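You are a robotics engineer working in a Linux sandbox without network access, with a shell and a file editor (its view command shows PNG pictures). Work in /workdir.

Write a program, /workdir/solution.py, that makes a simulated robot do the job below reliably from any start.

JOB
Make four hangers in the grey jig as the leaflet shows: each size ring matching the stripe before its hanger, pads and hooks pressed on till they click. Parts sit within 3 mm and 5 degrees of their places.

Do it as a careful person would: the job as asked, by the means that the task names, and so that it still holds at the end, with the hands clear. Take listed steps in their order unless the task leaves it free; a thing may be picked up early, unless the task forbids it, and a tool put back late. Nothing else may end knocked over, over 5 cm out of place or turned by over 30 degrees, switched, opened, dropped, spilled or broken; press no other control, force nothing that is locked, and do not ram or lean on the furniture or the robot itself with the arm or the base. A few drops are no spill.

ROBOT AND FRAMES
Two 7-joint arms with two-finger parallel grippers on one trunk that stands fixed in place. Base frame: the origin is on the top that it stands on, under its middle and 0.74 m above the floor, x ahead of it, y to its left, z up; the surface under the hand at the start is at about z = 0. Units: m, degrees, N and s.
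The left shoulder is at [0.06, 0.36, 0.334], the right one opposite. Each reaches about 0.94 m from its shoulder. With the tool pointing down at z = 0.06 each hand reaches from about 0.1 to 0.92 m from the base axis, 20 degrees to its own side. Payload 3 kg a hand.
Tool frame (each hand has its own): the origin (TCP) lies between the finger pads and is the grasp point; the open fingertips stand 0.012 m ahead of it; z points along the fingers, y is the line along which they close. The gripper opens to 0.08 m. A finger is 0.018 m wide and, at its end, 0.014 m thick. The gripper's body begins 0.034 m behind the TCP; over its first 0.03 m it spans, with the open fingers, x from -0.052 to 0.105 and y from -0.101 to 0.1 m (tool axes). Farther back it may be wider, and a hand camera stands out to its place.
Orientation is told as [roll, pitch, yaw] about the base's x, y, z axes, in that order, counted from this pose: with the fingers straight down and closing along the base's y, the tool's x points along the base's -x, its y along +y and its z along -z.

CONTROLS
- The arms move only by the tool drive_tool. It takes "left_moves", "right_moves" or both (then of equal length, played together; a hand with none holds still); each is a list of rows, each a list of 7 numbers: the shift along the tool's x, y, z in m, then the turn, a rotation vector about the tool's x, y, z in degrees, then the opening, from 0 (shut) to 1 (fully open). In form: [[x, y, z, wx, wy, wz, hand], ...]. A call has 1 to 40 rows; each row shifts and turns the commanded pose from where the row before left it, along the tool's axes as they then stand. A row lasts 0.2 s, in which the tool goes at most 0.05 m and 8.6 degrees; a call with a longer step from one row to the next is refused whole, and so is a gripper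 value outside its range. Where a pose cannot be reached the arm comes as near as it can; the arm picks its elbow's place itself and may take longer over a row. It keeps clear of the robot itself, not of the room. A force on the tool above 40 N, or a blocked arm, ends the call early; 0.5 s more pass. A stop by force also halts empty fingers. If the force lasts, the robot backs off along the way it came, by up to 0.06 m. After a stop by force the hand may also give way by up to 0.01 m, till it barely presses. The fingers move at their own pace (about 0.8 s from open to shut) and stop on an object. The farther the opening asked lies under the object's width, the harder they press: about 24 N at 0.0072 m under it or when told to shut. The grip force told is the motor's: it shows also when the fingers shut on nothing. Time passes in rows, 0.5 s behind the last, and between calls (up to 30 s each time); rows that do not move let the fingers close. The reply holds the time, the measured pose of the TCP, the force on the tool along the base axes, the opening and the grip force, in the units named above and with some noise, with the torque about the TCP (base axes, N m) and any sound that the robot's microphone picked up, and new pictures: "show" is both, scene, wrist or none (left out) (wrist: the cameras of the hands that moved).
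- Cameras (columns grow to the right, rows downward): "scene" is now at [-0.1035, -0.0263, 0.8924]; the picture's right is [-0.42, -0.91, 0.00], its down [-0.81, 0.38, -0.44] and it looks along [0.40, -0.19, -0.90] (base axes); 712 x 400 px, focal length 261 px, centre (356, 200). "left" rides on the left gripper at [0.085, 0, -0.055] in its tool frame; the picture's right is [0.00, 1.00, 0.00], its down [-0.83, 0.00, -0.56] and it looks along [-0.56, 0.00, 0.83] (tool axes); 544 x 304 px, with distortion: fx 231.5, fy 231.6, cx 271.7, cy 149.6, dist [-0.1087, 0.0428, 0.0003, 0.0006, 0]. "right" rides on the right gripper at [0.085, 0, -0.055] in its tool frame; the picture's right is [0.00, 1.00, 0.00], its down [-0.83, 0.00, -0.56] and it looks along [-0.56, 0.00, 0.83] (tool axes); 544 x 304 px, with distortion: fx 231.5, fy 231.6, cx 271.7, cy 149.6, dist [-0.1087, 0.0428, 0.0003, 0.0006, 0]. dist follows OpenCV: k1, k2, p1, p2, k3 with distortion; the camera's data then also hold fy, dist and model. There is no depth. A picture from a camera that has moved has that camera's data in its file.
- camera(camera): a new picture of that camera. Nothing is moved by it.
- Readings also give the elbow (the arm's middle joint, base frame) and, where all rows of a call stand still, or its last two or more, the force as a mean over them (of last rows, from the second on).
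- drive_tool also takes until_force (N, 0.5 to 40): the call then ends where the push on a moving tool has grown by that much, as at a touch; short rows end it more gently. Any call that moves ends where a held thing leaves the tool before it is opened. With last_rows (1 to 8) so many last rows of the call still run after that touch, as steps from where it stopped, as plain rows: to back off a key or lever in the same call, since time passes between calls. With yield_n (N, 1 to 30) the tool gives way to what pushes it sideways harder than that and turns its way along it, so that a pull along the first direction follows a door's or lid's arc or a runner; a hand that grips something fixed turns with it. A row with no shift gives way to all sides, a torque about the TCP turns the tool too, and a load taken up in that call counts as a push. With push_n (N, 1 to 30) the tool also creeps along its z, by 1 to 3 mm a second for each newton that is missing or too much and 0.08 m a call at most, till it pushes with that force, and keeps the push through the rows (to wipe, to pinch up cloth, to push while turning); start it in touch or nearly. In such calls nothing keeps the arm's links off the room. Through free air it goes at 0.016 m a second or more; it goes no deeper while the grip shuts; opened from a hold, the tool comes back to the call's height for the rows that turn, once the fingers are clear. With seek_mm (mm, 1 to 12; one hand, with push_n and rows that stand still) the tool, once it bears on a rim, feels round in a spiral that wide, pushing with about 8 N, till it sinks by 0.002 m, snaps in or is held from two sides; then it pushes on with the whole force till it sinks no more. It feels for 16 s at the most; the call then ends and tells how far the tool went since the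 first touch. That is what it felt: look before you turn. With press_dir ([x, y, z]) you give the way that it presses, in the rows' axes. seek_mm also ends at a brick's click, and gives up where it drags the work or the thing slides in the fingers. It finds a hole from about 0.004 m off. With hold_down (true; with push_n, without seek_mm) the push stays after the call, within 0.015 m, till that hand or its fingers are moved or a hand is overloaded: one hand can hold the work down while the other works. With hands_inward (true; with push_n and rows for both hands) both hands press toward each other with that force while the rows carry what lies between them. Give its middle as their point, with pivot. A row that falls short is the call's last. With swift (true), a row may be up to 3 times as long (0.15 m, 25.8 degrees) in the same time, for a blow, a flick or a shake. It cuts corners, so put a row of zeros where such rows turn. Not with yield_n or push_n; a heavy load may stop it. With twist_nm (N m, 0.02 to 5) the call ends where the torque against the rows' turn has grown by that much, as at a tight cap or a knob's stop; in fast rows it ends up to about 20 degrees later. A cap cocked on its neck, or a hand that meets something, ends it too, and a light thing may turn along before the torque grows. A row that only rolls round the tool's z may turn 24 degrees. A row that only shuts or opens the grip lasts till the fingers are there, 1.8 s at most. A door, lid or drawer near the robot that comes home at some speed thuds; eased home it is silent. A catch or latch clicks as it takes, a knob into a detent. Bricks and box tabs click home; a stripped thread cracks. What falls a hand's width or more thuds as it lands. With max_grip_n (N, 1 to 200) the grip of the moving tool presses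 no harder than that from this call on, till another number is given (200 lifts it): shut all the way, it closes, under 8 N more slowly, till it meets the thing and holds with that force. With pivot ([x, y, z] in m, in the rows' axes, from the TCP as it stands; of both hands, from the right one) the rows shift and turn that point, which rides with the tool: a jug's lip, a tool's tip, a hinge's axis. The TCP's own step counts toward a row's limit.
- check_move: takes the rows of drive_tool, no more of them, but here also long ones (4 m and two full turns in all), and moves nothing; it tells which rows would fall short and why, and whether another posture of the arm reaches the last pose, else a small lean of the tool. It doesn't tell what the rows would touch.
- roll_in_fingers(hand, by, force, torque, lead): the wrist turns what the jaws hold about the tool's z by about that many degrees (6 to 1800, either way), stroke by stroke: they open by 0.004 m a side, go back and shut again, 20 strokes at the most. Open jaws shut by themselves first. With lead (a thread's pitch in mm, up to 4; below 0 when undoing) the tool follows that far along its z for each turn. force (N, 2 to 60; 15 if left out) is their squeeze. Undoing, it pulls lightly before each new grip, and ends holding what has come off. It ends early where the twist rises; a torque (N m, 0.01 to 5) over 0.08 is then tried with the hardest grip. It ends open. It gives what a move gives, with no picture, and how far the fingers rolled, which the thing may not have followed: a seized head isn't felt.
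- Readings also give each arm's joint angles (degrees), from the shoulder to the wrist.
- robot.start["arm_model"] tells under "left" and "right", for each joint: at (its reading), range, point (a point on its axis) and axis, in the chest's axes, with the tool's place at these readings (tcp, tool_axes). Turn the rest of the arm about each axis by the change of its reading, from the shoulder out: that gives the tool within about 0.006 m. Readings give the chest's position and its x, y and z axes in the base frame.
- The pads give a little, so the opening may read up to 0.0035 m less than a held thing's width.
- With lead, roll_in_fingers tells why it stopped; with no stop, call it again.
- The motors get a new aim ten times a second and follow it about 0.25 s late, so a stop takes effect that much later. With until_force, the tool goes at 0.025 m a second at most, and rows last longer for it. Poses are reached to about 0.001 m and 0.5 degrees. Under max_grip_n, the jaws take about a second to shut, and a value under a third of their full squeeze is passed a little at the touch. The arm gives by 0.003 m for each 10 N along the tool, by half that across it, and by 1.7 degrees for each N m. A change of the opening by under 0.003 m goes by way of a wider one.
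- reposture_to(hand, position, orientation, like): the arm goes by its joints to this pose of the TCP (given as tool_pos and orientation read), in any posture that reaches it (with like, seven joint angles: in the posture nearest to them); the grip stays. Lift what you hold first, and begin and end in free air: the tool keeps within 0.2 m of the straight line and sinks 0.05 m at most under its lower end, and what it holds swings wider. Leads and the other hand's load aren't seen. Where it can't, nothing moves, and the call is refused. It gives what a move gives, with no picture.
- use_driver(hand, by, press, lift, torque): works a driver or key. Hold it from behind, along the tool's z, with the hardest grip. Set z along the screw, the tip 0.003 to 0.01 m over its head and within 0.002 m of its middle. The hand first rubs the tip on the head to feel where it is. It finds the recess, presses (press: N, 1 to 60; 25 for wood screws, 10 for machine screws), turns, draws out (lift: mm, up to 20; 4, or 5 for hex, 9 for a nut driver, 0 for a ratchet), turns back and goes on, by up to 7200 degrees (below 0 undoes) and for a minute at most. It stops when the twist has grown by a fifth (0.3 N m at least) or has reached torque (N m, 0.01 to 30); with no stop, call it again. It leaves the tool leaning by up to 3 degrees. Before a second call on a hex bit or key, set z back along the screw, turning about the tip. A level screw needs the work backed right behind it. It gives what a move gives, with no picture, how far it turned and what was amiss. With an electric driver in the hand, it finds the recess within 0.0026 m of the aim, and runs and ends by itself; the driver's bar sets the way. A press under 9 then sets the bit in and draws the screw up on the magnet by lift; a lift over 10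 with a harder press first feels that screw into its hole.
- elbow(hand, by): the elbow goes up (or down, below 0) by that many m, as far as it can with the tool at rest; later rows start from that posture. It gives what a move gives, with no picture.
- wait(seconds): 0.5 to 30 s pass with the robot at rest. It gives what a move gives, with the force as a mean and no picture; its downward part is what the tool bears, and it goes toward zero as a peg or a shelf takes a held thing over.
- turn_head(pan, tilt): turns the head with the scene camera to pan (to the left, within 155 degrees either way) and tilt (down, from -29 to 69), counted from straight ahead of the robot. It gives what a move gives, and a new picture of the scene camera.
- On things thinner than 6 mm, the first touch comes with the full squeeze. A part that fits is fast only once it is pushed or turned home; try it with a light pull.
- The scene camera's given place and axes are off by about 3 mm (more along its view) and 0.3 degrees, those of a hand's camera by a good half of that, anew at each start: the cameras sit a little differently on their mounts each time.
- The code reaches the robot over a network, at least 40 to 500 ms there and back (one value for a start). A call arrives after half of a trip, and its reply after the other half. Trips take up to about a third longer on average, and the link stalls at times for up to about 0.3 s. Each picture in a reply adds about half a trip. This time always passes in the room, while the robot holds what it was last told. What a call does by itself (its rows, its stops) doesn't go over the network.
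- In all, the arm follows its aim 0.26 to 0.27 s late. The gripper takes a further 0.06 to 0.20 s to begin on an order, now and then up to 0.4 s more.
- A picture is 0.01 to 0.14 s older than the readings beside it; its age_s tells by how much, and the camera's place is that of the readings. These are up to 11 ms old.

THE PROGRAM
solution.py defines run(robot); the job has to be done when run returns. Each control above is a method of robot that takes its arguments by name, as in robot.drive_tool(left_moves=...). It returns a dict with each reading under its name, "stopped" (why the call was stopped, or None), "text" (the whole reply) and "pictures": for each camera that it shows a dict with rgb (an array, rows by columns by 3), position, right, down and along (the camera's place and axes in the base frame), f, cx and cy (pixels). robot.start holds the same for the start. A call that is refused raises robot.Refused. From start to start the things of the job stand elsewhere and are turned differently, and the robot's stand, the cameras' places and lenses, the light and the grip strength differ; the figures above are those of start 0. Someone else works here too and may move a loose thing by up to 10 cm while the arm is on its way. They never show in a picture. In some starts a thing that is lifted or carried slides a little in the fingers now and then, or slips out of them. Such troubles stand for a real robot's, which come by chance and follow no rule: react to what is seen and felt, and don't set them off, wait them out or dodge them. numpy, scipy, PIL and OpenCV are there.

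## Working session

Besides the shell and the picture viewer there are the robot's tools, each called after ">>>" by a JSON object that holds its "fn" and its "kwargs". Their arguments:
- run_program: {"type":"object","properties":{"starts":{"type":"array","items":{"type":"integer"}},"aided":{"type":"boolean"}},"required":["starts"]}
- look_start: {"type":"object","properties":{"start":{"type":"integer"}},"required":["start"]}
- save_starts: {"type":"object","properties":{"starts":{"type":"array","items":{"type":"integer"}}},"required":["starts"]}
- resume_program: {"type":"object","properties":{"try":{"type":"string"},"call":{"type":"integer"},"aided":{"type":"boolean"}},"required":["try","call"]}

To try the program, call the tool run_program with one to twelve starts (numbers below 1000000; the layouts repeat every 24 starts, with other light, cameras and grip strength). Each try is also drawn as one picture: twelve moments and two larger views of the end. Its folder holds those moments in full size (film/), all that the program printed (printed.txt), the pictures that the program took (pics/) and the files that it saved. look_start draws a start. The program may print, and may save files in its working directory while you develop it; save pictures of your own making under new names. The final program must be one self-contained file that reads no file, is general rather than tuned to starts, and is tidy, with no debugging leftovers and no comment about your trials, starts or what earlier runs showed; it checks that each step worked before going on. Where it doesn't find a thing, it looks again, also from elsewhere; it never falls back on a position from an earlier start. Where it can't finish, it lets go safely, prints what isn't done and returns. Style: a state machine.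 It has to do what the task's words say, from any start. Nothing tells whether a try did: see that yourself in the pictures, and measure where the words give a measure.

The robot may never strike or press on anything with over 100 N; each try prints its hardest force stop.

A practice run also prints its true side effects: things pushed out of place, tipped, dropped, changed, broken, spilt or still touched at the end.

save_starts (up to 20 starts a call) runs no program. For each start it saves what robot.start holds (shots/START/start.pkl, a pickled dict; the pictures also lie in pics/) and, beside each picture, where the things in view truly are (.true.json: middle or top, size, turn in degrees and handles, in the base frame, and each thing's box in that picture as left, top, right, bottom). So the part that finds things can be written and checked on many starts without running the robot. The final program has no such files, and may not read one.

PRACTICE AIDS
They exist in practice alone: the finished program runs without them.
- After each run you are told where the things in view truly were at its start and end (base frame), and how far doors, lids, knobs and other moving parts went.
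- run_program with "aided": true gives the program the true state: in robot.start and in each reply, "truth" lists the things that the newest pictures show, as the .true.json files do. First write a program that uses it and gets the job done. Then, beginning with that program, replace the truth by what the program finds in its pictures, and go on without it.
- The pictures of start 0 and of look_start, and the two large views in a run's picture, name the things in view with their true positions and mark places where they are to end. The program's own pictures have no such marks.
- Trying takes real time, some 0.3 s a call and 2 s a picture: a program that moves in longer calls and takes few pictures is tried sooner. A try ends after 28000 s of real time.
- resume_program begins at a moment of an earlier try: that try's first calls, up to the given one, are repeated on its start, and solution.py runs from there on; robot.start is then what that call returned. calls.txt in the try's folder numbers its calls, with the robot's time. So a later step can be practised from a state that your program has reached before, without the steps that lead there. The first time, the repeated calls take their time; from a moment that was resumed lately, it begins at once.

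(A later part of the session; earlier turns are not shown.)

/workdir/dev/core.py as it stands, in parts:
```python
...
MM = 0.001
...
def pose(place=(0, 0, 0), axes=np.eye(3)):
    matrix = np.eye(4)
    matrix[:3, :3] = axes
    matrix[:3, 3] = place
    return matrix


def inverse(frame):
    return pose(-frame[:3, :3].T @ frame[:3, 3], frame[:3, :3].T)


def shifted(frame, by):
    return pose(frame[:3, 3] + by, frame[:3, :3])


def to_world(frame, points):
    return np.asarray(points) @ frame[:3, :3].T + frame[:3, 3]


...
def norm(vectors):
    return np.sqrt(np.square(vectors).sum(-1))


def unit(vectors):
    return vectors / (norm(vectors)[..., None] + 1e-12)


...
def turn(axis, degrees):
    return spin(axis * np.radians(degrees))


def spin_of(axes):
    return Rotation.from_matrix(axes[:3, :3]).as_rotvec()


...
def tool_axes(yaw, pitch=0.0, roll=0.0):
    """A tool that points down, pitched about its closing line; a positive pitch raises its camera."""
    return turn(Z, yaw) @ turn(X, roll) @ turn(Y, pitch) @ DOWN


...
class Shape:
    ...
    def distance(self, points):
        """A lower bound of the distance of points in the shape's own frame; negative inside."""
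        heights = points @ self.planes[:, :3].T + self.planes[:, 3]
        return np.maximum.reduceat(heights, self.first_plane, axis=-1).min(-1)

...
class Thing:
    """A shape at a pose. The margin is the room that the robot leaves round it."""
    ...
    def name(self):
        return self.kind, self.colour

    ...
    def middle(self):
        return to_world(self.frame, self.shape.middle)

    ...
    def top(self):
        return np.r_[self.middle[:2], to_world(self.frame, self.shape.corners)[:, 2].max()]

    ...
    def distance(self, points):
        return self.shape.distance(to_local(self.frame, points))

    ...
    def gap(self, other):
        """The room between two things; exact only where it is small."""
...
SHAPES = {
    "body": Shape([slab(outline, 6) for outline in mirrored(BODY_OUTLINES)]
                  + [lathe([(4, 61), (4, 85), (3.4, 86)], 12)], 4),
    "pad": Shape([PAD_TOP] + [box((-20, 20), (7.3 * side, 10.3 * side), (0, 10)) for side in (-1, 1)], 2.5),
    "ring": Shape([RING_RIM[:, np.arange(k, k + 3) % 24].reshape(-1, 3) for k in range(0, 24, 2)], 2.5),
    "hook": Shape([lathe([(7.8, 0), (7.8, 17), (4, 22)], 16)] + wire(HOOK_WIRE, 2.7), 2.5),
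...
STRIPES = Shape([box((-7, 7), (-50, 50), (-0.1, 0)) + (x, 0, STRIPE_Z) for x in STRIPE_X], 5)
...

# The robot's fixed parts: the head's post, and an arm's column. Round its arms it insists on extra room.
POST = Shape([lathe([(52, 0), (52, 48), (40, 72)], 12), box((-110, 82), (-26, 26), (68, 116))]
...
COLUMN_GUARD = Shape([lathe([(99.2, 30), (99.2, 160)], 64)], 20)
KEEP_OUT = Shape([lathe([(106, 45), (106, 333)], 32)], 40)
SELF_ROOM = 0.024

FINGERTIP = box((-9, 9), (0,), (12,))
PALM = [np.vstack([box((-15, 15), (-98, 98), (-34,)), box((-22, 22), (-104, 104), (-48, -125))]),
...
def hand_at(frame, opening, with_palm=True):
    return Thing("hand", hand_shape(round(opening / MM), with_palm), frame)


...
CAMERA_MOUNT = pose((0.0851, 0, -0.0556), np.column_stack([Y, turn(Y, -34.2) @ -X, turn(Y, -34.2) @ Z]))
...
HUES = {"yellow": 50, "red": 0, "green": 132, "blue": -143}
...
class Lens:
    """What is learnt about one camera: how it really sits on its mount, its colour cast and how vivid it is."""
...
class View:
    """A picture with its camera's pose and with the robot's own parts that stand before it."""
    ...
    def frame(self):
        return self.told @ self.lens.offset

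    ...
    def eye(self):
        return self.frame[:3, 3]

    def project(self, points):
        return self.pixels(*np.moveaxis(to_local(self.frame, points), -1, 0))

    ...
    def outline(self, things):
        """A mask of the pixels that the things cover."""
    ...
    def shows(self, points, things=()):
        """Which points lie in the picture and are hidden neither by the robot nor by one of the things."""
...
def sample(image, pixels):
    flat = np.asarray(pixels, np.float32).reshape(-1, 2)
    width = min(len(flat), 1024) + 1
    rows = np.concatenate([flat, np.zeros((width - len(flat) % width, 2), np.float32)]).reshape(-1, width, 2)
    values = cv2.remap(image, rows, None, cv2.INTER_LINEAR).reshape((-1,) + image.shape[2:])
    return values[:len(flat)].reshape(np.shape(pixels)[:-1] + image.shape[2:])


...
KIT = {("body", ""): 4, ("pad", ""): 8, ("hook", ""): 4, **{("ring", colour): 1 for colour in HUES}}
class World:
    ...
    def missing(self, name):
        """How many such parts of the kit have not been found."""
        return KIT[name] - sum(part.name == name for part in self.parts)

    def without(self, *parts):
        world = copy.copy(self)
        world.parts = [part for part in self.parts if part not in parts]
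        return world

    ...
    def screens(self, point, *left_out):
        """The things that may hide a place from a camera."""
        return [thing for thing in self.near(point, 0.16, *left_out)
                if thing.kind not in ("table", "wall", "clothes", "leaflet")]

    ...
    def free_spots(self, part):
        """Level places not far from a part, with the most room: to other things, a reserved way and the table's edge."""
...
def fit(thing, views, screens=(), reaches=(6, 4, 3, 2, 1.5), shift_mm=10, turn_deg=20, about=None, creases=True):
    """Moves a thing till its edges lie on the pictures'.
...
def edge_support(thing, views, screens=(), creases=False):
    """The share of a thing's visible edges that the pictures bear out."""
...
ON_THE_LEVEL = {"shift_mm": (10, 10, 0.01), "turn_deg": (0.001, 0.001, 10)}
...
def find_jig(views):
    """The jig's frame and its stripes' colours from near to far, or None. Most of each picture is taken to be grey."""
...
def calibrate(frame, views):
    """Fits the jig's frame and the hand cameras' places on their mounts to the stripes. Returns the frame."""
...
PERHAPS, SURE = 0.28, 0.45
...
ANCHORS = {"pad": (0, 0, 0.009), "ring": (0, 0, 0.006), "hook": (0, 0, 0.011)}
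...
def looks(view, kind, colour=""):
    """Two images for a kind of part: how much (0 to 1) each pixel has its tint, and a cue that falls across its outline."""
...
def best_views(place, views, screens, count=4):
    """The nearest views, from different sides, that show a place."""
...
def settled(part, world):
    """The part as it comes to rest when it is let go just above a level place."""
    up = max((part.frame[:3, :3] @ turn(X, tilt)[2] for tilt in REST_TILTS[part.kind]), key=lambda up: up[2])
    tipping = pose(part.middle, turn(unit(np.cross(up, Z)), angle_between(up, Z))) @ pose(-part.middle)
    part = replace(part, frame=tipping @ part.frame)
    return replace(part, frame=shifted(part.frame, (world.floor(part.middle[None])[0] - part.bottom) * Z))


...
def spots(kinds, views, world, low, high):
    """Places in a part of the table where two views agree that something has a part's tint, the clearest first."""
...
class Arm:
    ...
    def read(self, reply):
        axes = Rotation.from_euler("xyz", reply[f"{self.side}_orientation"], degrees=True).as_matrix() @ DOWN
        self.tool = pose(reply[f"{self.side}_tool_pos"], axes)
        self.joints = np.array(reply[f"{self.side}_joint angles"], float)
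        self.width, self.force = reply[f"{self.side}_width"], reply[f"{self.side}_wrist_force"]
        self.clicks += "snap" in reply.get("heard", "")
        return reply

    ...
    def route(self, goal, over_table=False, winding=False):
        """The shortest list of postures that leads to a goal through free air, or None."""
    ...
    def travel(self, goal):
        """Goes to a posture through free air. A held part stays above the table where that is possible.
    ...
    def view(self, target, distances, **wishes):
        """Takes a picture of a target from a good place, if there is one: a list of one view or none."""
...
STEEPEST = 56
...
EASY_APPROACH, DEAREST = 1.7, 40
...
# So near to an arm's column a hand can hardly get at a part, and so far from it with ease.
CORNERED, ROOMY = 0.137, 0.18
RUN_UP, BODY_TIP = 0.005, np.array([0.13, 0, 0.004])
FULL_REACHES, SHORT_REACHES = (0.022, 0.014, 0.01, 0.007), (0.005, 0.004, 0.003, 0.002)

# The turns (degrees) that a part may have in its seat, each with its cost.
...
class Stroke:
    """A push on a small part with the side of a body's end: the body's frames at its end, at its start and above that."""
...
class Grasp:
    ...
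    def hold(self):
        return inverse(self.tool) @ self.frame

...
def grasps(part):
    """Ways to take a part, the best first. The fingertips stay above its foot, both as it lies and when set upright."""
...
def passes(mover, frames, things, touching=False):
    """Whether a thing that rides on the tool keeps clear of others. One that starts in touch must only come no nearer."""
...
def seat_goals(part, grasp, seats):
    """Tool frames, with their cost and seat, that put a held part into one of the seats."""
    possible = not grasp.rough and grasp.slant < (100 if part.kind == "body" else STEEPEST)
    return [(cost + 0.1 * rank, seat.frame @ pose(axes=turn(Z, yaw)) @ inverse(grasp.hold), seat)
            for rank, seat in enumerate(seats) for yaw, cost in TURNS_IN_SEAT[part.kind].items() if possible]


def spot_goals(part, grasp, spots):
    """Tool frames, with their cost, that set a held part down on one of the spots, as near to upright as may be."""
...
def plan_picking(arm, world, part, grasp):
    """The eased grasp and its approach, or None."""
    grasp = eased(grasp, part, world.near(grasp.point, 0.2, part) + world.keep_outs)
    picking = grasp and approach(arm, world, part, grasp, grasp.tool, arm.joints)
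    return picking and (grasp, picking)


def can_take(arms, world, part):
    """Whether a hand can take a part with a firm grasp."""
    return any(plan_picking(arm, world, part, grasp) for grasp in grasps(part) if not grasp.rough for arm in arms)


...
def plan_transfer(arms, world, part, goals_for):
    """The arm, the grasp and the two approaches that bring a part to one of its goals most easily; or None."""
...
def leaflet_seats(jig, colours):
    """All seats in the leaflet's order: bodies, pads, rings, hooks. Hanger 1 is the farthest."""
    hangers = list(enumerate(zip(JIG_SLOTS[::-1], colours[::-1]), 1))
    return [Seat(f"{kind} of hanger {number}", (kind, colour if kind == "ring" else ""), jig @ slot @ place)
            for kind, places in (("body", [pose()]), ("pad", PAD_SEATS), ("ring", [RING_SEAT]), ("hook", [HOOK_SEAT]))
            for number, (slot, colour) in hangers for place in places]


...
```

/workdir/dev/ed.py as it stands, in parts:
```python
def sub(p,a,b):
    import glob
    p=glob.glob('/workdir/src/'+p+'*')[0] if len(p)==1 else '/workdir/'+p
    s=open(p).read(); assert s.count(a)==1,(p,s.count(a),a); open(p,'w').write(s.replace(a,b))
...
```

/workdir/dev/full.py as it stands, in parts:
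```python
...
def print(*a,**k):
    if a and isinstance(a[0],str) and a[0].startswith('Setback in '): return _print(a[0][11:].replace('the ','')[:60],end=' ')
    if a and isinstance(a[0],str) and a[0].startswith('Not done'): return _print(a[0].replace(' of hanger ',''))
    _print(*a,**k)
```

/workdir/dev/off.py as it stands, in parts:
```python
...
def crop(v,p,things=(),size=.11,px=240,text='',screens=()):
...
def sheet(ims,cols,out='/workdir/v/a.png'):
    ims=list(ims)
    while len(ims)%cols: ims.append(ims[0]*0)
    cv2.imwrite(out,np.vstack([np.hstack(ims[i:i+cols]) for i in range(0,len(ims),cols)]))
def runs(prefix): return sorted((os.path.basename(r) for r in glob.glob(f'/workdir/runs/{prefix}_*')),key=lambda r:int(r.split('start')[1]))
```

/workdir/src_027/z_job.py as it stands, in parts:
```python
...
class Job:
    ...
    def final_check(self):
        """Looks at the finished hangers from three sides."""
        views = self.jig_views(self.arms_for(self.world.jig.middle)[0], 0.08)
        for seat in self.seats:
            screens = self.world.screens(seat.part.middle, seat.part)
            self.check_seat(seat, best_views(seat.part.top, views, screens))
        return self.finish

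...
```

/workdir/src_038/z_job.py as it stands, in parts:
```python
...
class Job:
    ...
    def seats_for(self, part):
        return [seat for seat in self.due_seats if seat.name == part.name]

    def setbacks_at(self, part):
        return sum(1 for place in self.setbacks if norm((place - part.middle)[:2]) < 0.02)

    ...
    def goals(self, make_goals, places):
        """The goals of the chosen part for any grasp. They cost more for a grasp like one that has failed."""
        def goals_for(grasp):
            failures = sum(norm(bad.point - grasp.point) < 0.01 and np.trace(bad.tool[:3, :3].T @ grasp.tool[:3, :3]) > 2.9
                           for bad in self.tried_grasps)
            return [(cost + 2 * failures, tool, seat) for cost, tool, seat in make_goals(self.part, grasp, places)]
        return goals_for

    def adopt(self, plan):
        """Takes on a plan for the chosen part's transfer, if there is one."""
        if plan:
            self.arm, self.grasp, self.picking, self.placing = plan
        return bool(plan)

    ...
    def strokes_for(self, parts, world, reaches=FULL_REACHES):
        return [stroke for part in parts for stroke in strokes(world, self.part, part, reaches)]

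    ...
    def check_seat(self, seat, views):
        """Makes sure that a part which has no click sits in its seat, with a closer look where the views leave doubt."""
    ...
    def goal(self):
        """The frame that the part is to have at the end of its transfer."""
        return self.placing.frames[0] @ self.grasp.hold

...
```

View /workdir/runs/038_start117/film.png

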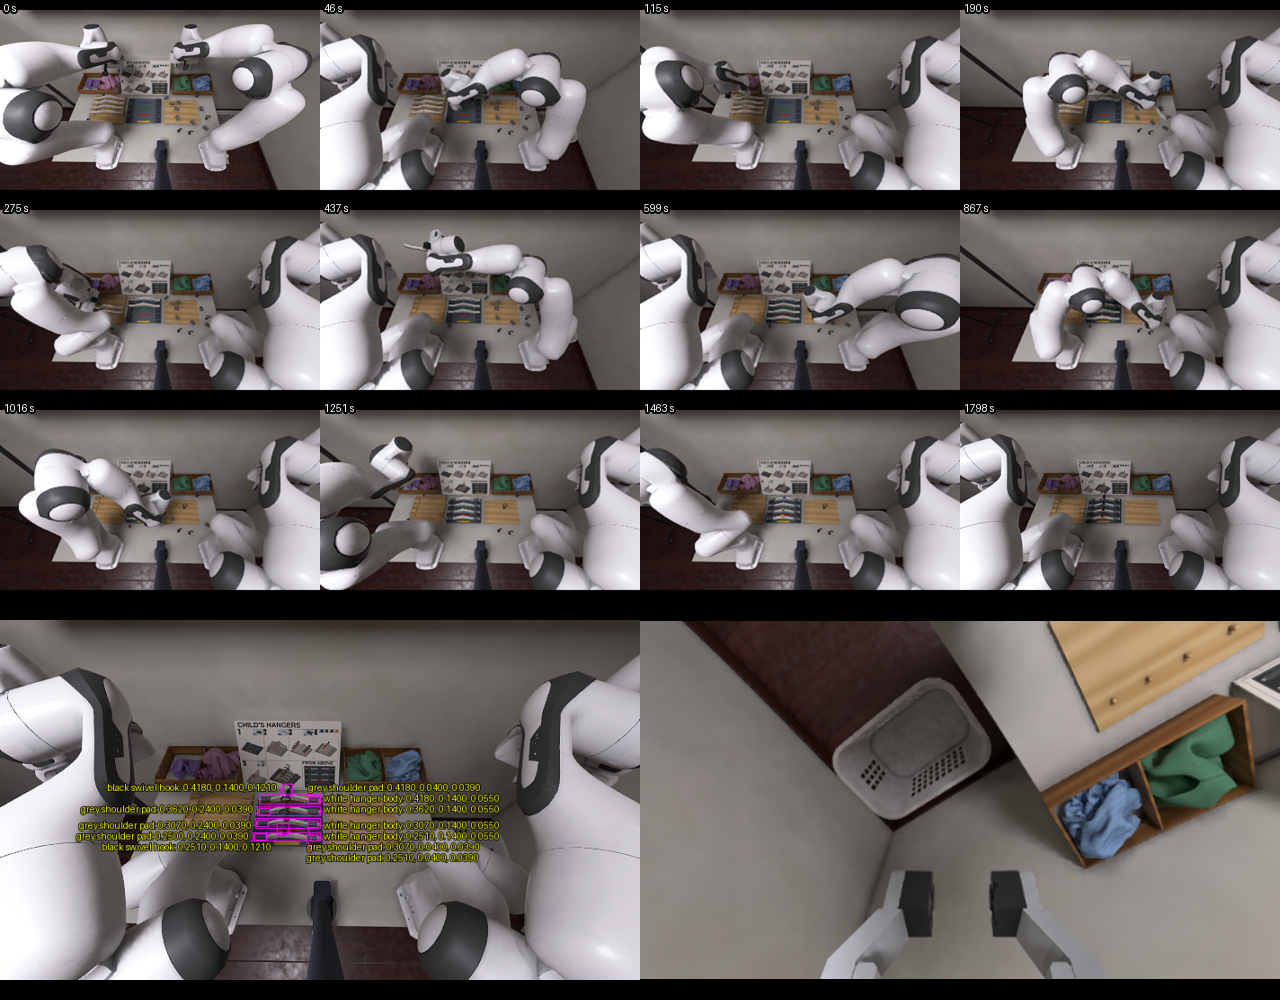

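```bash
cd /workdir && export OMP_NUM_THREADS=1 OPENBLAS_NUM_THREADS=1 && cat > dev/lint.py <<'E'
import ast,re,sys,collections
s=open('/workdir/dev/core.py').read(); t=ast.parse(s)
words=collections.Counter(n.id if isinstance(n,ast.Name) else n.attr for n in ast.walk(t) if isinstance(n,(ast.Name,ast.Attribute)) and isinstance(n.ctx,ast.Load))
defs=[n.name for n in ast.walk(t) if isinstance(n,(ast.FunctionDef,ast.ClassDef))]+[(a.asname or a.name) for n in ast.walk(t) if isinstance(n,(ast.Import,ast.ImportFrom)) for a in n.names]+[n.id if isinstance(n,ast.Name) else n.attr for n in ast.walk(t) if isinstance(n,(ast.Name,ast.Attribute)) and isinstance(n.ctx,ast.Store)]
print('unused',sorted({d for d in defs if not words[d] and not d.startswith('_')}))
for f in ast.walk(t):
    if isinstance(f,ast.FunctionDef):
        used={n.id for n in ast.walk(f) if isinstance(n,ast.Name) and isinstance(n.ctx,ast.Load)}
        u=[a.arg for a in f.args.args if a.arg not in used and a.arg!='self']+[n.id for n in ast.walk(f) if isinstance(n,ast.Name) and n.id not in used and n.id!='_']
        if u: print(f.name,u)
L=[len(l) for l in s.split('\n')]; print('lines',len(L),'>120:',sum(l>120 for l in L),'>128:',[i+1 for i,l in enumerate(L) if l>128],max(L))
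print(re.findall(r'.*(?:truth|open\(|pickle|print\().*',s))
E
python dev/lint.py; cat runs/038_start117/pics/007_left.json | head -c 600; echo; tail -n 14 runs/038_start117/calls.txt | cut -c1-120; cat > dev/verify.py <<'E'
"""measures all 20 parts in the last three pictures of each run"""
from off import *
import json
def load(f,L):
    d=json.load(open(f[:-4]+'.json')); d['rgb']=cv2.imread(f)[:,:,::-1].copy(); v=View(d,L[f.split('_')[-1][:-4]])
    v.blockers.append(hand_at(v.told@inverse(CAMERA_MOUNT),.08 if len(L)==2 else .03,False)); return v
ims=[]
for r in [r for p in sys.argv[1:] for r in (runs(p) if 'start' not in p else [p])]:
    F=sorted((f for f in glob.glob(f'/workdir/runs/{r}/pics/*.png') if 'scene' not in f and '/000_' not in f),key=lambda f:int(os.path.basename(f).split('_')[0]))
    L={'left':Lens(),'right':Lens()}; V=[load(f,L) for f in F[:18]]
    jig,colours=find_jig([v for v in V if v.eye[2]<.24]); jig=calibrate(jig,V); L['end']=1
    V=[load(f,L) for f in F[-3:]]
    seats=leaflet_seats(jig,colours); P=[Thing(s.name[0],SHAPES[s.name[0]],s.frame,colour=s.name[1]) for s in seats]
    st=Thing('stripes',STRIPES,jig); fit(st,V,P,creases=False,**ON_THE_LEVEL)
    for p in P: p.frame=st.frame@inverse(jig)@p.frame
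    out={}
    for s,p in zip(seats,P):
        q=replace(p); scr=[k for k in P if k is not p]; fit(q,V,scr,reaches=(3,2,1.5,1),shift_mm=3,turn_deg=3)
        ang=q.tilt if p.kind=='ring' else np.degrees(norm(spin_of(inverse(p.frame)@q.frame)))
        sup=edge_support(q,V,scr,creases=True)
        if p.kind=='ring':
            c=max(HUES,key=lambda c:sum(np.nansum(looks(v,'ring',c)[0][v.outline([p])>0]) for v in V))
            if c!=p.colour: print('  WRONG COLOUR',s.label,c)
        out.setdefault(p.kind,[]).append((norm(q.middle-p.middle)*1e3,ang,-sup))
    print(r,' '.join(f'{k}: {m[0]:.1f}mm {m[1]:.1f}deg s{-m[2]:.2f} |' for k in out for m in [np.max(out[k],0)]))
    v=max(V,key=lambda v:abs((v.eye-jig[:3,3])[0])); ims.append(crop(v,jig[:3,3]+.07*Z,size=.34,px=330,text=r))
sheet(ims,min(4,len(ims)))
E
cd dev; python verify.py 038
```

```text
unused []
lines 2391 >120: 43 >128: [1937, 1940, 2057, 2218, 2360] 132
['                print(f"Setback in {state.__name__}: {trouble}")', '        print("Not done: " + ", ".join(undone) if undone else "All four hangers are made.")']
{"position": [0.3102, 0.2082, 0.2298], "right": [0.9403, 0.3404, -0.0026], "down": [0.322, -0.887, 0.3311], "along": [0.1104, -0.3121, -0.9436], "f": 231.5, "cx": 271.7, "cy": 149.6, "fy": 231.6, "dist": [-0.1087, 0.0428, 0.0003, 0.0006, 0], "model": "radial", "age_s": 0.054}
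777 1768.2 s reposture_to
778 1770.8 s reposture_to
779 1771.4 s camera
780 1774.2 s reposture_to
781 1776.6 s reposture_to
782 1777.1 s camera
783 1780.6 s reposture_to
784 1783.6 s reposture_to
785 1784.1 s camera
786 1787.0 s reposture_to
787 1787.5 s camera
788 1793.1 s reposture_to
789 1793.6 s camera
790 1797.2 s reposture_to
038_start102 body: 1.3mm 0.6deg s0.55 | pad: 2.1mm 2.6deg s0.42 | ring: 1.7mm 0.7deg s0.39 | hook: 0.9mm 2.6deg s0.42 |
038_start104 body: 1.0mm 1.1deg s0.52 | pad: 1.5mm 2.5deg s0.60 | ring: 1.2mm 0.8deg s0.56 | hook: 1.2mm 1.2deg s0.66 |
038_start105 body: 1.3mm 0.7deg s0.59 | pad: 1.2mm 3.2deg s0.62 | ring: 1.5mm 1.0deg s0.45 | hook: 0.9mm 0.7deg s0.64 |
038_start109 body: 1.6mm 0.4deg s0.67 | pad: 1.5mm 2.0deg s0.61 | ring: 1.3mm 0.6deg s0.47 | hook: 1.1mm 1.1deg s0.64 |
038_start110 body: 1.5mm 0.9deg s0.58 | pad: 2.1mm 2.0deg s0.65 | ring: 2.0mm 0.8deg s0.53 | hook: 1.2mm 0.9deg s0.71 |
038_start111 body: 0.9mm 0.4deg s0.67 | pad: 1.3mm 2.1deg s0.59 | ring: 1.8mm 0.3deg s0.50 | hook: 1.3mm 1.3deg s0.63 |
038_start112 body: 1.0mm 0.7deg s0.45 | pad: 1.7mm 2.0deg s0.53 | ring: 1.8mm 0.7deg s0.33 | hook: 1.3mm 2.5deg s0.55 |
038_start114 body: 0.8mm 0.3deg s0.59 | pad: 2.1mm 2.9deg s0.56 | ring: 1.1mm 0.9deg s0.39 | hook: 1.6mm 1.2deg s0.55 |
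038_start115 body: 1.0mm 0.5deg s0.61 | pad: 1.3mm 2.2deg s0.59 | ring: 1.5mm 1.3deg s0.54 | hook: 1.1mm 1.0deg s0.65 |
038_start116 body: 0.8mm 0.3deg s0.66 | pad: 2.4mm 2.1deg s0.52 | ring: 1.3mm 1.1deg s0.36 | hook: 1.0mm 1.9deg s0.62 |
038_start117 body: 1.0mm 0.8deg s0.71 | pad: 1.7mm 2.4deg s0.59 | ring: 0.8mm 0.5deg s0.50 | hook: 0.8mm 1.4deg s0.62 |
038_start119 body: 1.5mm 0.7deg s0.53 | pad: 1.3mm 1.9deg s0.65 | ring: 1.6mm 1.1deg s0.54 | hook: 1.1mm 1.4deg s0.67 |
```

View /workdir/v/a.png

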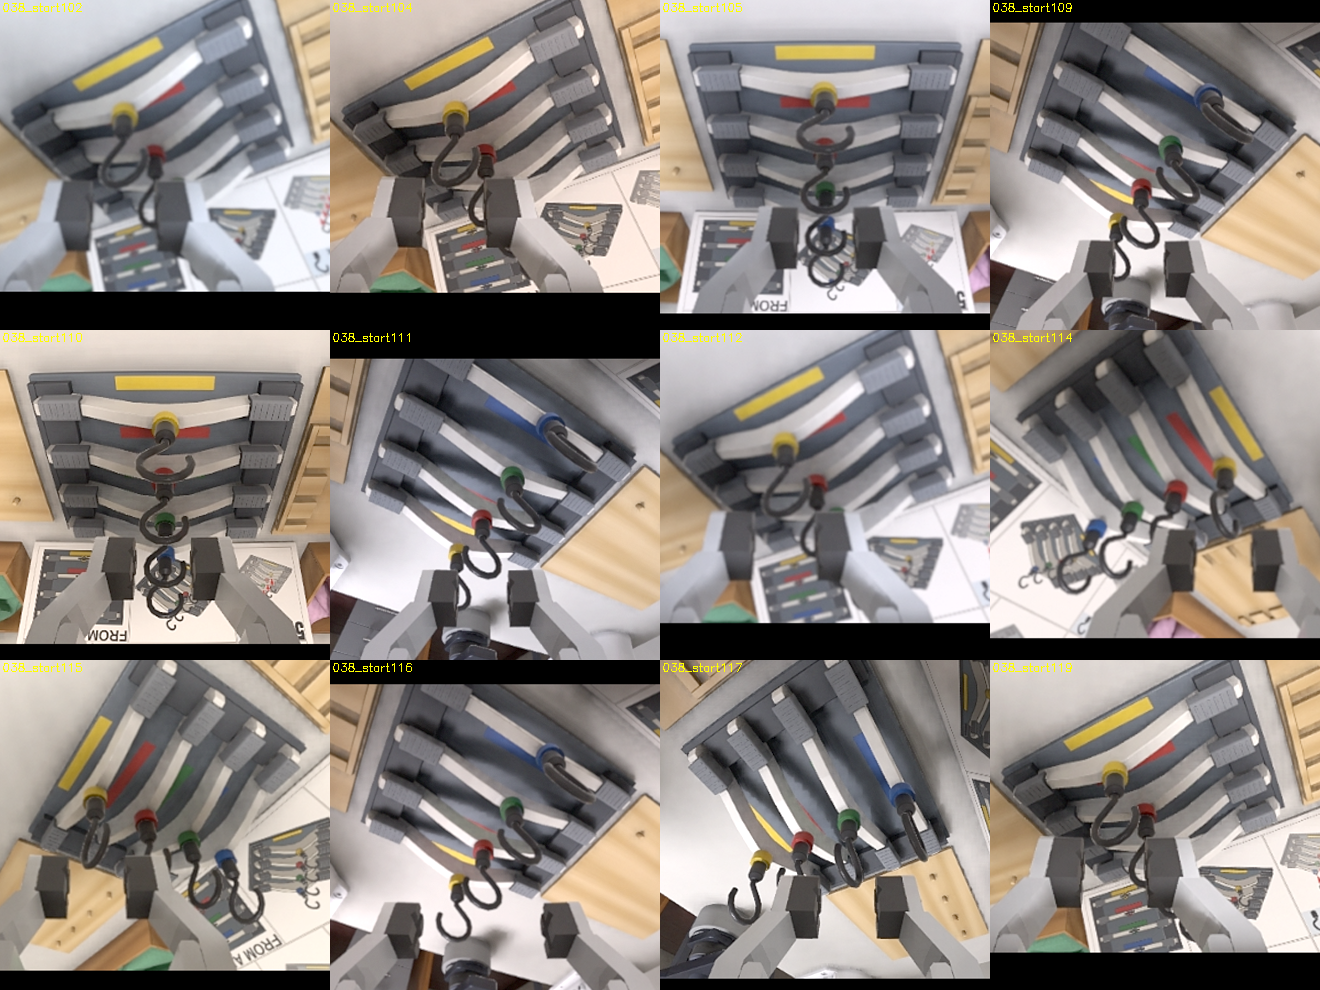

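```bash
cd /workdir && awk 'length>120 {print FILENAME":"FNR": "$0}' src/*.py | sed 's/src\///; s/_[a-z]*.py//'
```

```text
b:128:         open_a, open_b = (self.distance(place - 0.5 * MM * unit(np.cross(np.cross(face, other), face)) + 0.1 * MM * face) > 0
b:142:         """How far along each line from the eye to a point it enters the shape (1 is at the point), and by which plane."""
f:90:         """Level places not far from a part, with the most room: to other things, a reserved way and the table's edge."""
h:62:             clear * (((view.project(to_world(stripes.frame, edges.points)) - edges.pixels) * edges.normals).sum(1) - out)
h:78:         return np.median(np.vstack([sample(view.chroma, view.project(points))[view.shows(points)] for view in views]), 0)
i:18:     """Two images for a kind of part: how much (0 to 1) each pixel has its tint, and a cue that falls across its outline."""
i:115:     """How near (within a reach in px) each pixel is to an edge, more than is usual round it; stacked for 8 directions."""
i:363:     for name, place in spots([name for name in KIT if name[0] in ANCHORS and world.missing(name)], views, world, low, high):
m:78:         """The cost of straight moves out and back through tool frames, and the posture at the last, which is in free air."""
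m:98:         """Whether a path leaves room to travel. It may begin with less, and may have to keep the hand above the table."""
m:132:             step = trail[-1] + random.random() ** 2 * (nearest[-1] - trail[-1]) + random.normal(0, random.uniform(4, 20), 7)
m:177:                 legs = (self.held and self.route(goal, over_table=True)) or self.route(goal) or self.route(goal, winding=True)
n:15: TURNS_IN_SEAT = {"body": {0: 0, 180: 3}, "pad": {0: 0, 180: 0}, "ring": dict.fromkeys(range(0, 360, 30), 0), "hook": {0: 0}}
n:29:     """A push on a small part with the side of a body's end: the body's frames at its end, at its start and above that."""
n:112:                 price = cost + wobbly + (lean / 40) ** 2 + (min(slant, STEEPEST) / 35) ** 2 + max(slant - STEEPEST, 0) / 100
n:154:     """Whether a thing that rides on the tool keeps clear of others. One that starts in touch must only come no nearer."""
n:205:         if frames[2] is None or not passes(there, frames, [t for t in things if not (seat and t.gap(there) < MM)], True):
n:232:     """For each direction in which a part can slide clear of an arm's column and of all else: a cost, it and a length."""
n:250:     """The strokes that slide a part out and for which a body has room. Its tip reaches so far past the part's middle."""
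n:260:             frames = [shifted(start, (length + RUN_UP) * way), start, shifted(start, (part.top[2] + 0.012) * Z - 0.01 * ahead)]
n:263:                     yield Stroke(cost + tilt / 12 + 0.03 / past, part, [frame @ pose(axes=turn(Z, yaw)) for frame in frames])
n:268:     """Tool frames, with their cost and stroke, for a body that is held flat between the fingers, far from its pushing end."""
n:285:     for stance in [grasp.hold[:3, :3].T] * (grasp.slant < STEEPEST) + [tool_axes(0, pitch) for pitch in (0, -33, -36, 25, 50)]:
n:344:     options = [(grasp.cost + min((goal[0] for goal in goals_for(grasp)), default=np.inf), grasp) for grasp in grasps(part)]
n:347:             taken = patience > 0 and least + rank + 2 * EASY_APPROACH < limit and plan_picking(arm, world, part, planned)
n:365:         riders = [(hand_at(way.frames[0], way.opening), way.frames), (replace(part, frame=way.frames[0] @ grasp.hold), way.frames)]
n:368:             if not all(passes(rider, frames, [replace(other, margin=margin)], rider.kind != "hand") for rider, frames in riders):
z:79:                 for view in arm.view(target, (0.23, 0.3), yaws=side * yaw + np.array([0, -20, 20]), pitches=(15, 25, 34))]
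z:88:                 tries = (arm.view(to_world(jig, (x + ahead, side * y, 0)), (0.3,), yaws=yaws, pitches=(34, 45)[:1 + (x < 0)])
z:97:             found = arm.view(part.middle, (0.19, 0.23, 0.27), unlike=views, hidden_by=self.world.screens(part.middle, part))
z:112:                 if near and sought.certainty > (PERHAPS if sought.kind == "body" else SURE) and (sought.tilt < 5 or len(views) > 2):
z:121:             failures = sum(norm(bad.point - grasp.point) < 0.01 and np.trace(bad.tool[:3, :3].T @ grasp.tool[:3, :3]) > 2.9
z:149:         return [part for part in self.cornered if not can_take(self.arms, self.world.without(*self.world.loose_parts), part)]
z:182:         """Makes sure that a part which has no click sits in its seat, with a closer look where the views leave doubt."""
z:209:                                    (self.robot.turn_head(pan=pan, tilt=62)["pictures"]["scene"] for pan in (0, 40, -40)),
z:245:         parts = [part for part in self.world.parts if self.seats_for(part) and not part.fitted and self.setbacks_at(part) < 8]
z:262:             if self.adopt(plan_transfer(arms, world, body, self.goals(stroke_goals, self.strokes_for(parts, world, reaches)))):
z:273:         for ends, goals in ((2, self.goals(seat_goals, self.seats_for(part))), (1, self.goals(spot_goals, world.free_spots(part)))):
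z:281:         """Grips the part, after a last look at it. A rough grasp is a light one, so that the part does not shoot out."""
z:300:         """Lifts the part gently, so that nothing comes along with it. One that is jammed aslant is first set straight."""
z:303:             straight = pose(part.frame[:3, 3], settled(part, self.world).frame[:3, :3]) if part.tilt < 25 else part.frame
z:415:                    seat_goals(part, grasp, self.seats_for(part)) * hopeful, spot_goals(part, grasp, self.world.free_spots(part))]
z:428:                 self.check_seat(seat, best_views(seat.part.middle, views, self.world.screens(seat.part.middle, seat.part)))
```

```bash
cd /workdir/dev && export OMP_NUM_THREADS=1 OPENBLAS_NUM_THREADS=1 && python - <<'E'
import glob
N={
('b',128):'''        beside = (place - 0.5 * MM * unit(np.cross(np.cross(face, other), face)) + 0.1 * MM * face
                  for face, other in ((face_a, face_b), (face_b, face_a)))
        open_a, open_b = (self.distance(points) > 0 for points in beside)''',
('b',129):None,
('b',142):'''        """How far along each line from the eye (0) to a point (1) it enters the shape, and by which plane."""''',
('f',90):'''        """Level places near a part, with the most room to other things, to a reserved way and to the table's edge."""''',
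('h',62):'''            clear * (np.sum((view.project(to_world(stripes.frame, edges.points)) - edges.pixels) * edges.normals, 1)
                     - out)''',
('h',78):'''        chromas = [sample(view.chroma, view.project(points))[view.shows(points)] for view in views]
        return np.median(np.vstack(chromas), 0)''',
('i',18):'''    """Two images for a kind of part: how much (0 to 1) each pixel has its tint, and a cue that falls at its outline."""''',
('i',115):'''    """How near (within a reach in px) each pixel is to an edge, more than is usual round it; for 8 directions."""''',
('i',363):'''    missing = [name for name in KIT if name[0] in ANCHORS and world.missing(name)]
    for name, place in spots(missing, views, world, low, high):''',
('m',78):'''        """The cost of straight moves through tool frames out to free air and back, and the posture out there."""''',
('m',98):'''        """Whether a path leaves room to travel. It may begin with less, and may have to stay above the table."""''',
('m',132):'''            step = (trail[-1] + random.random() ** 2 * (nearest[-1] - trail[-1])
                    + random.normal(0, random.uniform(4, 20), 7))''',
('m',177):'''                legs = ((self.held and self.route(goal, over_table=True))
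                        or self.route(goal) or self.route(goal, winding=True))''',
('n',15):'''TURNS_IN_SEAT = {"body": {0: 0, 180: 3}, "pad": {0: 0, 180: 0},
                 "ring": dict.fromkeys(range(0, 360, 30), 0), "hook": {0: 0}}''',
('n',29):'''    """A push on a small part with the side of a body's end: the body's frames at the finish, the start and above it."""''',
('n',112):'''                awkward = (lean / 40) ** 2 + (min(slant, STEEPEST) / 35) ** 2 + max(slant - STEEPEST, 0) / 100
                price = cost + wobbly + awkward''',
('n',154):'''    """Whether a thing that rides on the tool keeps clear of others. One that starts in touch must come no nearer."""''',
('n',205):'''        apart = [thing for thing in things if not (seat and thing.gap(there) < MM)]
        if frames[2] is None or not passes(there, frames, apart, touching=True):''',
('n',232):'''    """The cost, direction and length of each slide that takes a part away from an arm's column, clear of all else."""''',
('n',250):'''    """The strokes that slide a part out and for which a body has room. Its tip reaches past the part's middle."""''',
('n',260):'''            above = shifted(start, (part.top[2] + 0.012) * Z - 0.01 * ahead)
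            frames = [shifted(start, (length + RUN_UP) * way), start, above]''',
('n',263):'''                    turned = [frame @ pose(axes=turn(Z, yaw)) for frame in frames]
                    yield Stroke(cost + tilt / 12 + 0.03 / past, part, turned)''',
('n',268):'''    """Tool frames, with their cost and stroke, for a body that is held by its flat sides, far from its pushing end."""''',
('n',285):'''    upright = [grasp.hold[:3, :3].T] if grasp.slant < STEEPEST else []
    for stance in upright + [tool_axes(0, pitch) for pitch in (0, -33, -36, 25, 50)]:''',
('n',344):'''    options = [(grasp.cost + min((goal[0] for goal in goals_for(grasp)), default=np.inf), grasp)
               for grasp in grasps(part)]''',
('n',347):'''            promising = patience > 0 and least + rank + 2 * EASY_APPROACH < limit
            taken = promising and plan_picking(arm, world, part, planned)''',
('n',365):'''        hand, held = hand_at(way.frames[0], way.opening), replace(part, frame=way.frames[0] @ grasp.hold)
        riders = [(hand, way.frames), (held, way.frames)]''',
('n',368):'''            widened = [replace(other, margin=margin)]
            if not all(passes(rider, frames, widened, touching=rider is not hand) for rider, frames in riders):''',
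('z',79):'''                for view in arm.view(target, (0.23, 0.3), yaws=side * yaw + np.r_[0, -20, 20], pitches=(15, 25, 34))]''',
('z',88):'''                pitches = (34, 45) if x < 0 else (34,)
                tries = (arm.view(to_world(jig, (x + ahead, side * y, 0)), (0.3,), yaws=yaws, pitches=pitches)''',
('z',97):'''            screens = self.world.screens(part.middle, part)
            found = arm.view(part.middle, (0.19, 0.23, 0.27), unlike=views, hidden_by=screens)''',
('z',112):'''                is_clear = sought.certainty > (PERHAPS if sought.kind == "body" else SURE)
                if near and is_clear and (sought.tilt < 5 or len(views) > 2):''',
('z',121):'''            failures = sum(norm(bad.point - grasp.point) < 0.01 and np.sum((bad.tool * grasp.tool)[:3, :3]) > 2.9''',
('z',149):'''        cleared = self.world.without(*self.world.loose_parts)
        return [part for part in self.cornered if not can_take(self.arms, cleared, part)]''',
('z',182):'''        """Makes sure that a part without a click sits in its seat, with a closer look where the views leave doubt."""''',
('z',208):'''        from_head = (self.robot.turn_head(pan=pan, tilt=62)["pictures"]["scene"] for pan in (0, 40, -40))''',
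('z',209):'''        from_hands = (self.robot.camera(camera=arm.side)["pictures"][arm.side] for arm in self.arms)''',
('z',210):'''        pictures = itertools.chain([self.robot.start["pictures"]["scene"]], from_head, from_hands)''',
('z',245):'''        parts = [part for part in self.world.loose_parts if self.seats_for(part) and self.setbacks_at(part) < 8]''',
('z',262):'''            goals = self.goals(stroke_goals, self.strokes_for(parts, world, reaches))
            if self.adopt(plan_transfer(arms, world, body, goals)):''',
('z',273):'''        for ends, goals in ((2, self.goals(seat_goals, self.seats_for(part))),
                            (1, self.goals(spot_goals, world.free_spots(part)))):''',
('z',281):'''        """Grips the part, after a last look at it. A rough grasp is light, so that the part does not shoot out."""''',
('z',300):'''        """Lifts the part gently, so that nothing comes along with it. One that is jammed aslant is set straight."""''',
('z',303):'''            straight = pose(part.frame[:3, 3], (settled(part, self.world) if part.tilt < 25 else part).frame[:3, :3])''',
('z',415):'''                   seat_goals(part, grasp, self.seats_for(part)) if hopeful else [],
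                   spot_goals(part, grasp, self.world.free_spots(part))]''',
('z',428):'''                screens = self.world.screens(seat.part.middle, seat.part)
                self.check_seat(seat, best_views(seat.part.middle, views, screens))''',
}
for k in 'bfhimnz':
    p=glob.glob(f'/workdir/src/{k}_*')[0]; L=open(p).read().split('\n')
    L=[N.get((k,i+1),l) for i,l in enumerate(L)]
    open(p,'w').write('\n'.join(l for l in L if l is not None))
from ed import *
sub('n','''CORNERED, ROOMY = 0.137, 0.18
RUN_UP,''','''CORNERED, ROOMY = 0.137, 0.18

# A body that slides such a part out starts this far behind it, and its tip reaches past the part's middle by so much.
RUN_UP,''')
sub('c','''# The robot's fixed parts: the head's post, and an arm's column. Round its arms it insists on extra room.''','''# The robot's fixed parts: the head's post, and an arm's column with the room that a held part and a hand leave it.''')
sub('c','''32)], 40)
SELF_ROOM''','''32)], 40)

# The robot insists on this much extra room round its arms.
SELF_ROOM''')
E
cd .. && ./mk.sh && python dev/lint.py && awk 'length>120 {print FILENAME":"FNR": "$0}' src/*.py; sed -n '/def find_station/,/return self.survey/p' src/z_job.py; cd dev; python q15.py 033_start58 035_start95; python q37.py | tail -1; grep -n -B3 '^# ----' core.py | grep -v '^[0-9]*-$' | grep -c . ; cp core.py ../solution.py; cp -r ../src ../src_039; cd ..; python -c "import solution"
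```

```text
unused []
lines 2419 >120: 0 >128: [] 120
['                print(f"Setback in {state.__name__}: {trouble}")', '        print("Not done: " + ", ".join(undone) if undone else "All four hangers are made.")']
    def find_station(self):
        from_head = (self.robot.turn_head(pan=pan, tilt=62)["pictures"]["scene"] for pan in (0, 40, -40))
        from_hands = (self.robot.camera(camera=arm.side)["pictures"][arm.side] for arm in self.arms)
        pictures = itertools.chain([self.robot.start["pictures"]["scene"]], from_head, from_hands)
        found = next(filter(None, (find_jig([View(picture, Lens())]) for picture in pictures)), None)
        if not found:
            return self.finish
        self.world.set_jig(found[0])
        self.world.room.append(Thing("wall", CLUTTER, found[0]))
        return self.survey
033_start58: STAGE pad [ 0.16  -0.245] [ 0.18 -0.13] [4l pad124>179 L95 t9 past14 s24] BORROW STAGE hook [ 0.157 -0.547] [ 0.34 -0.29] [6r pad116>181 L110 t2 past10 s12] LEFT [] 28
035_start95: [3l ring111>154 L105 t16 past5 s31] LEFT [] 25
[] 20
33
```

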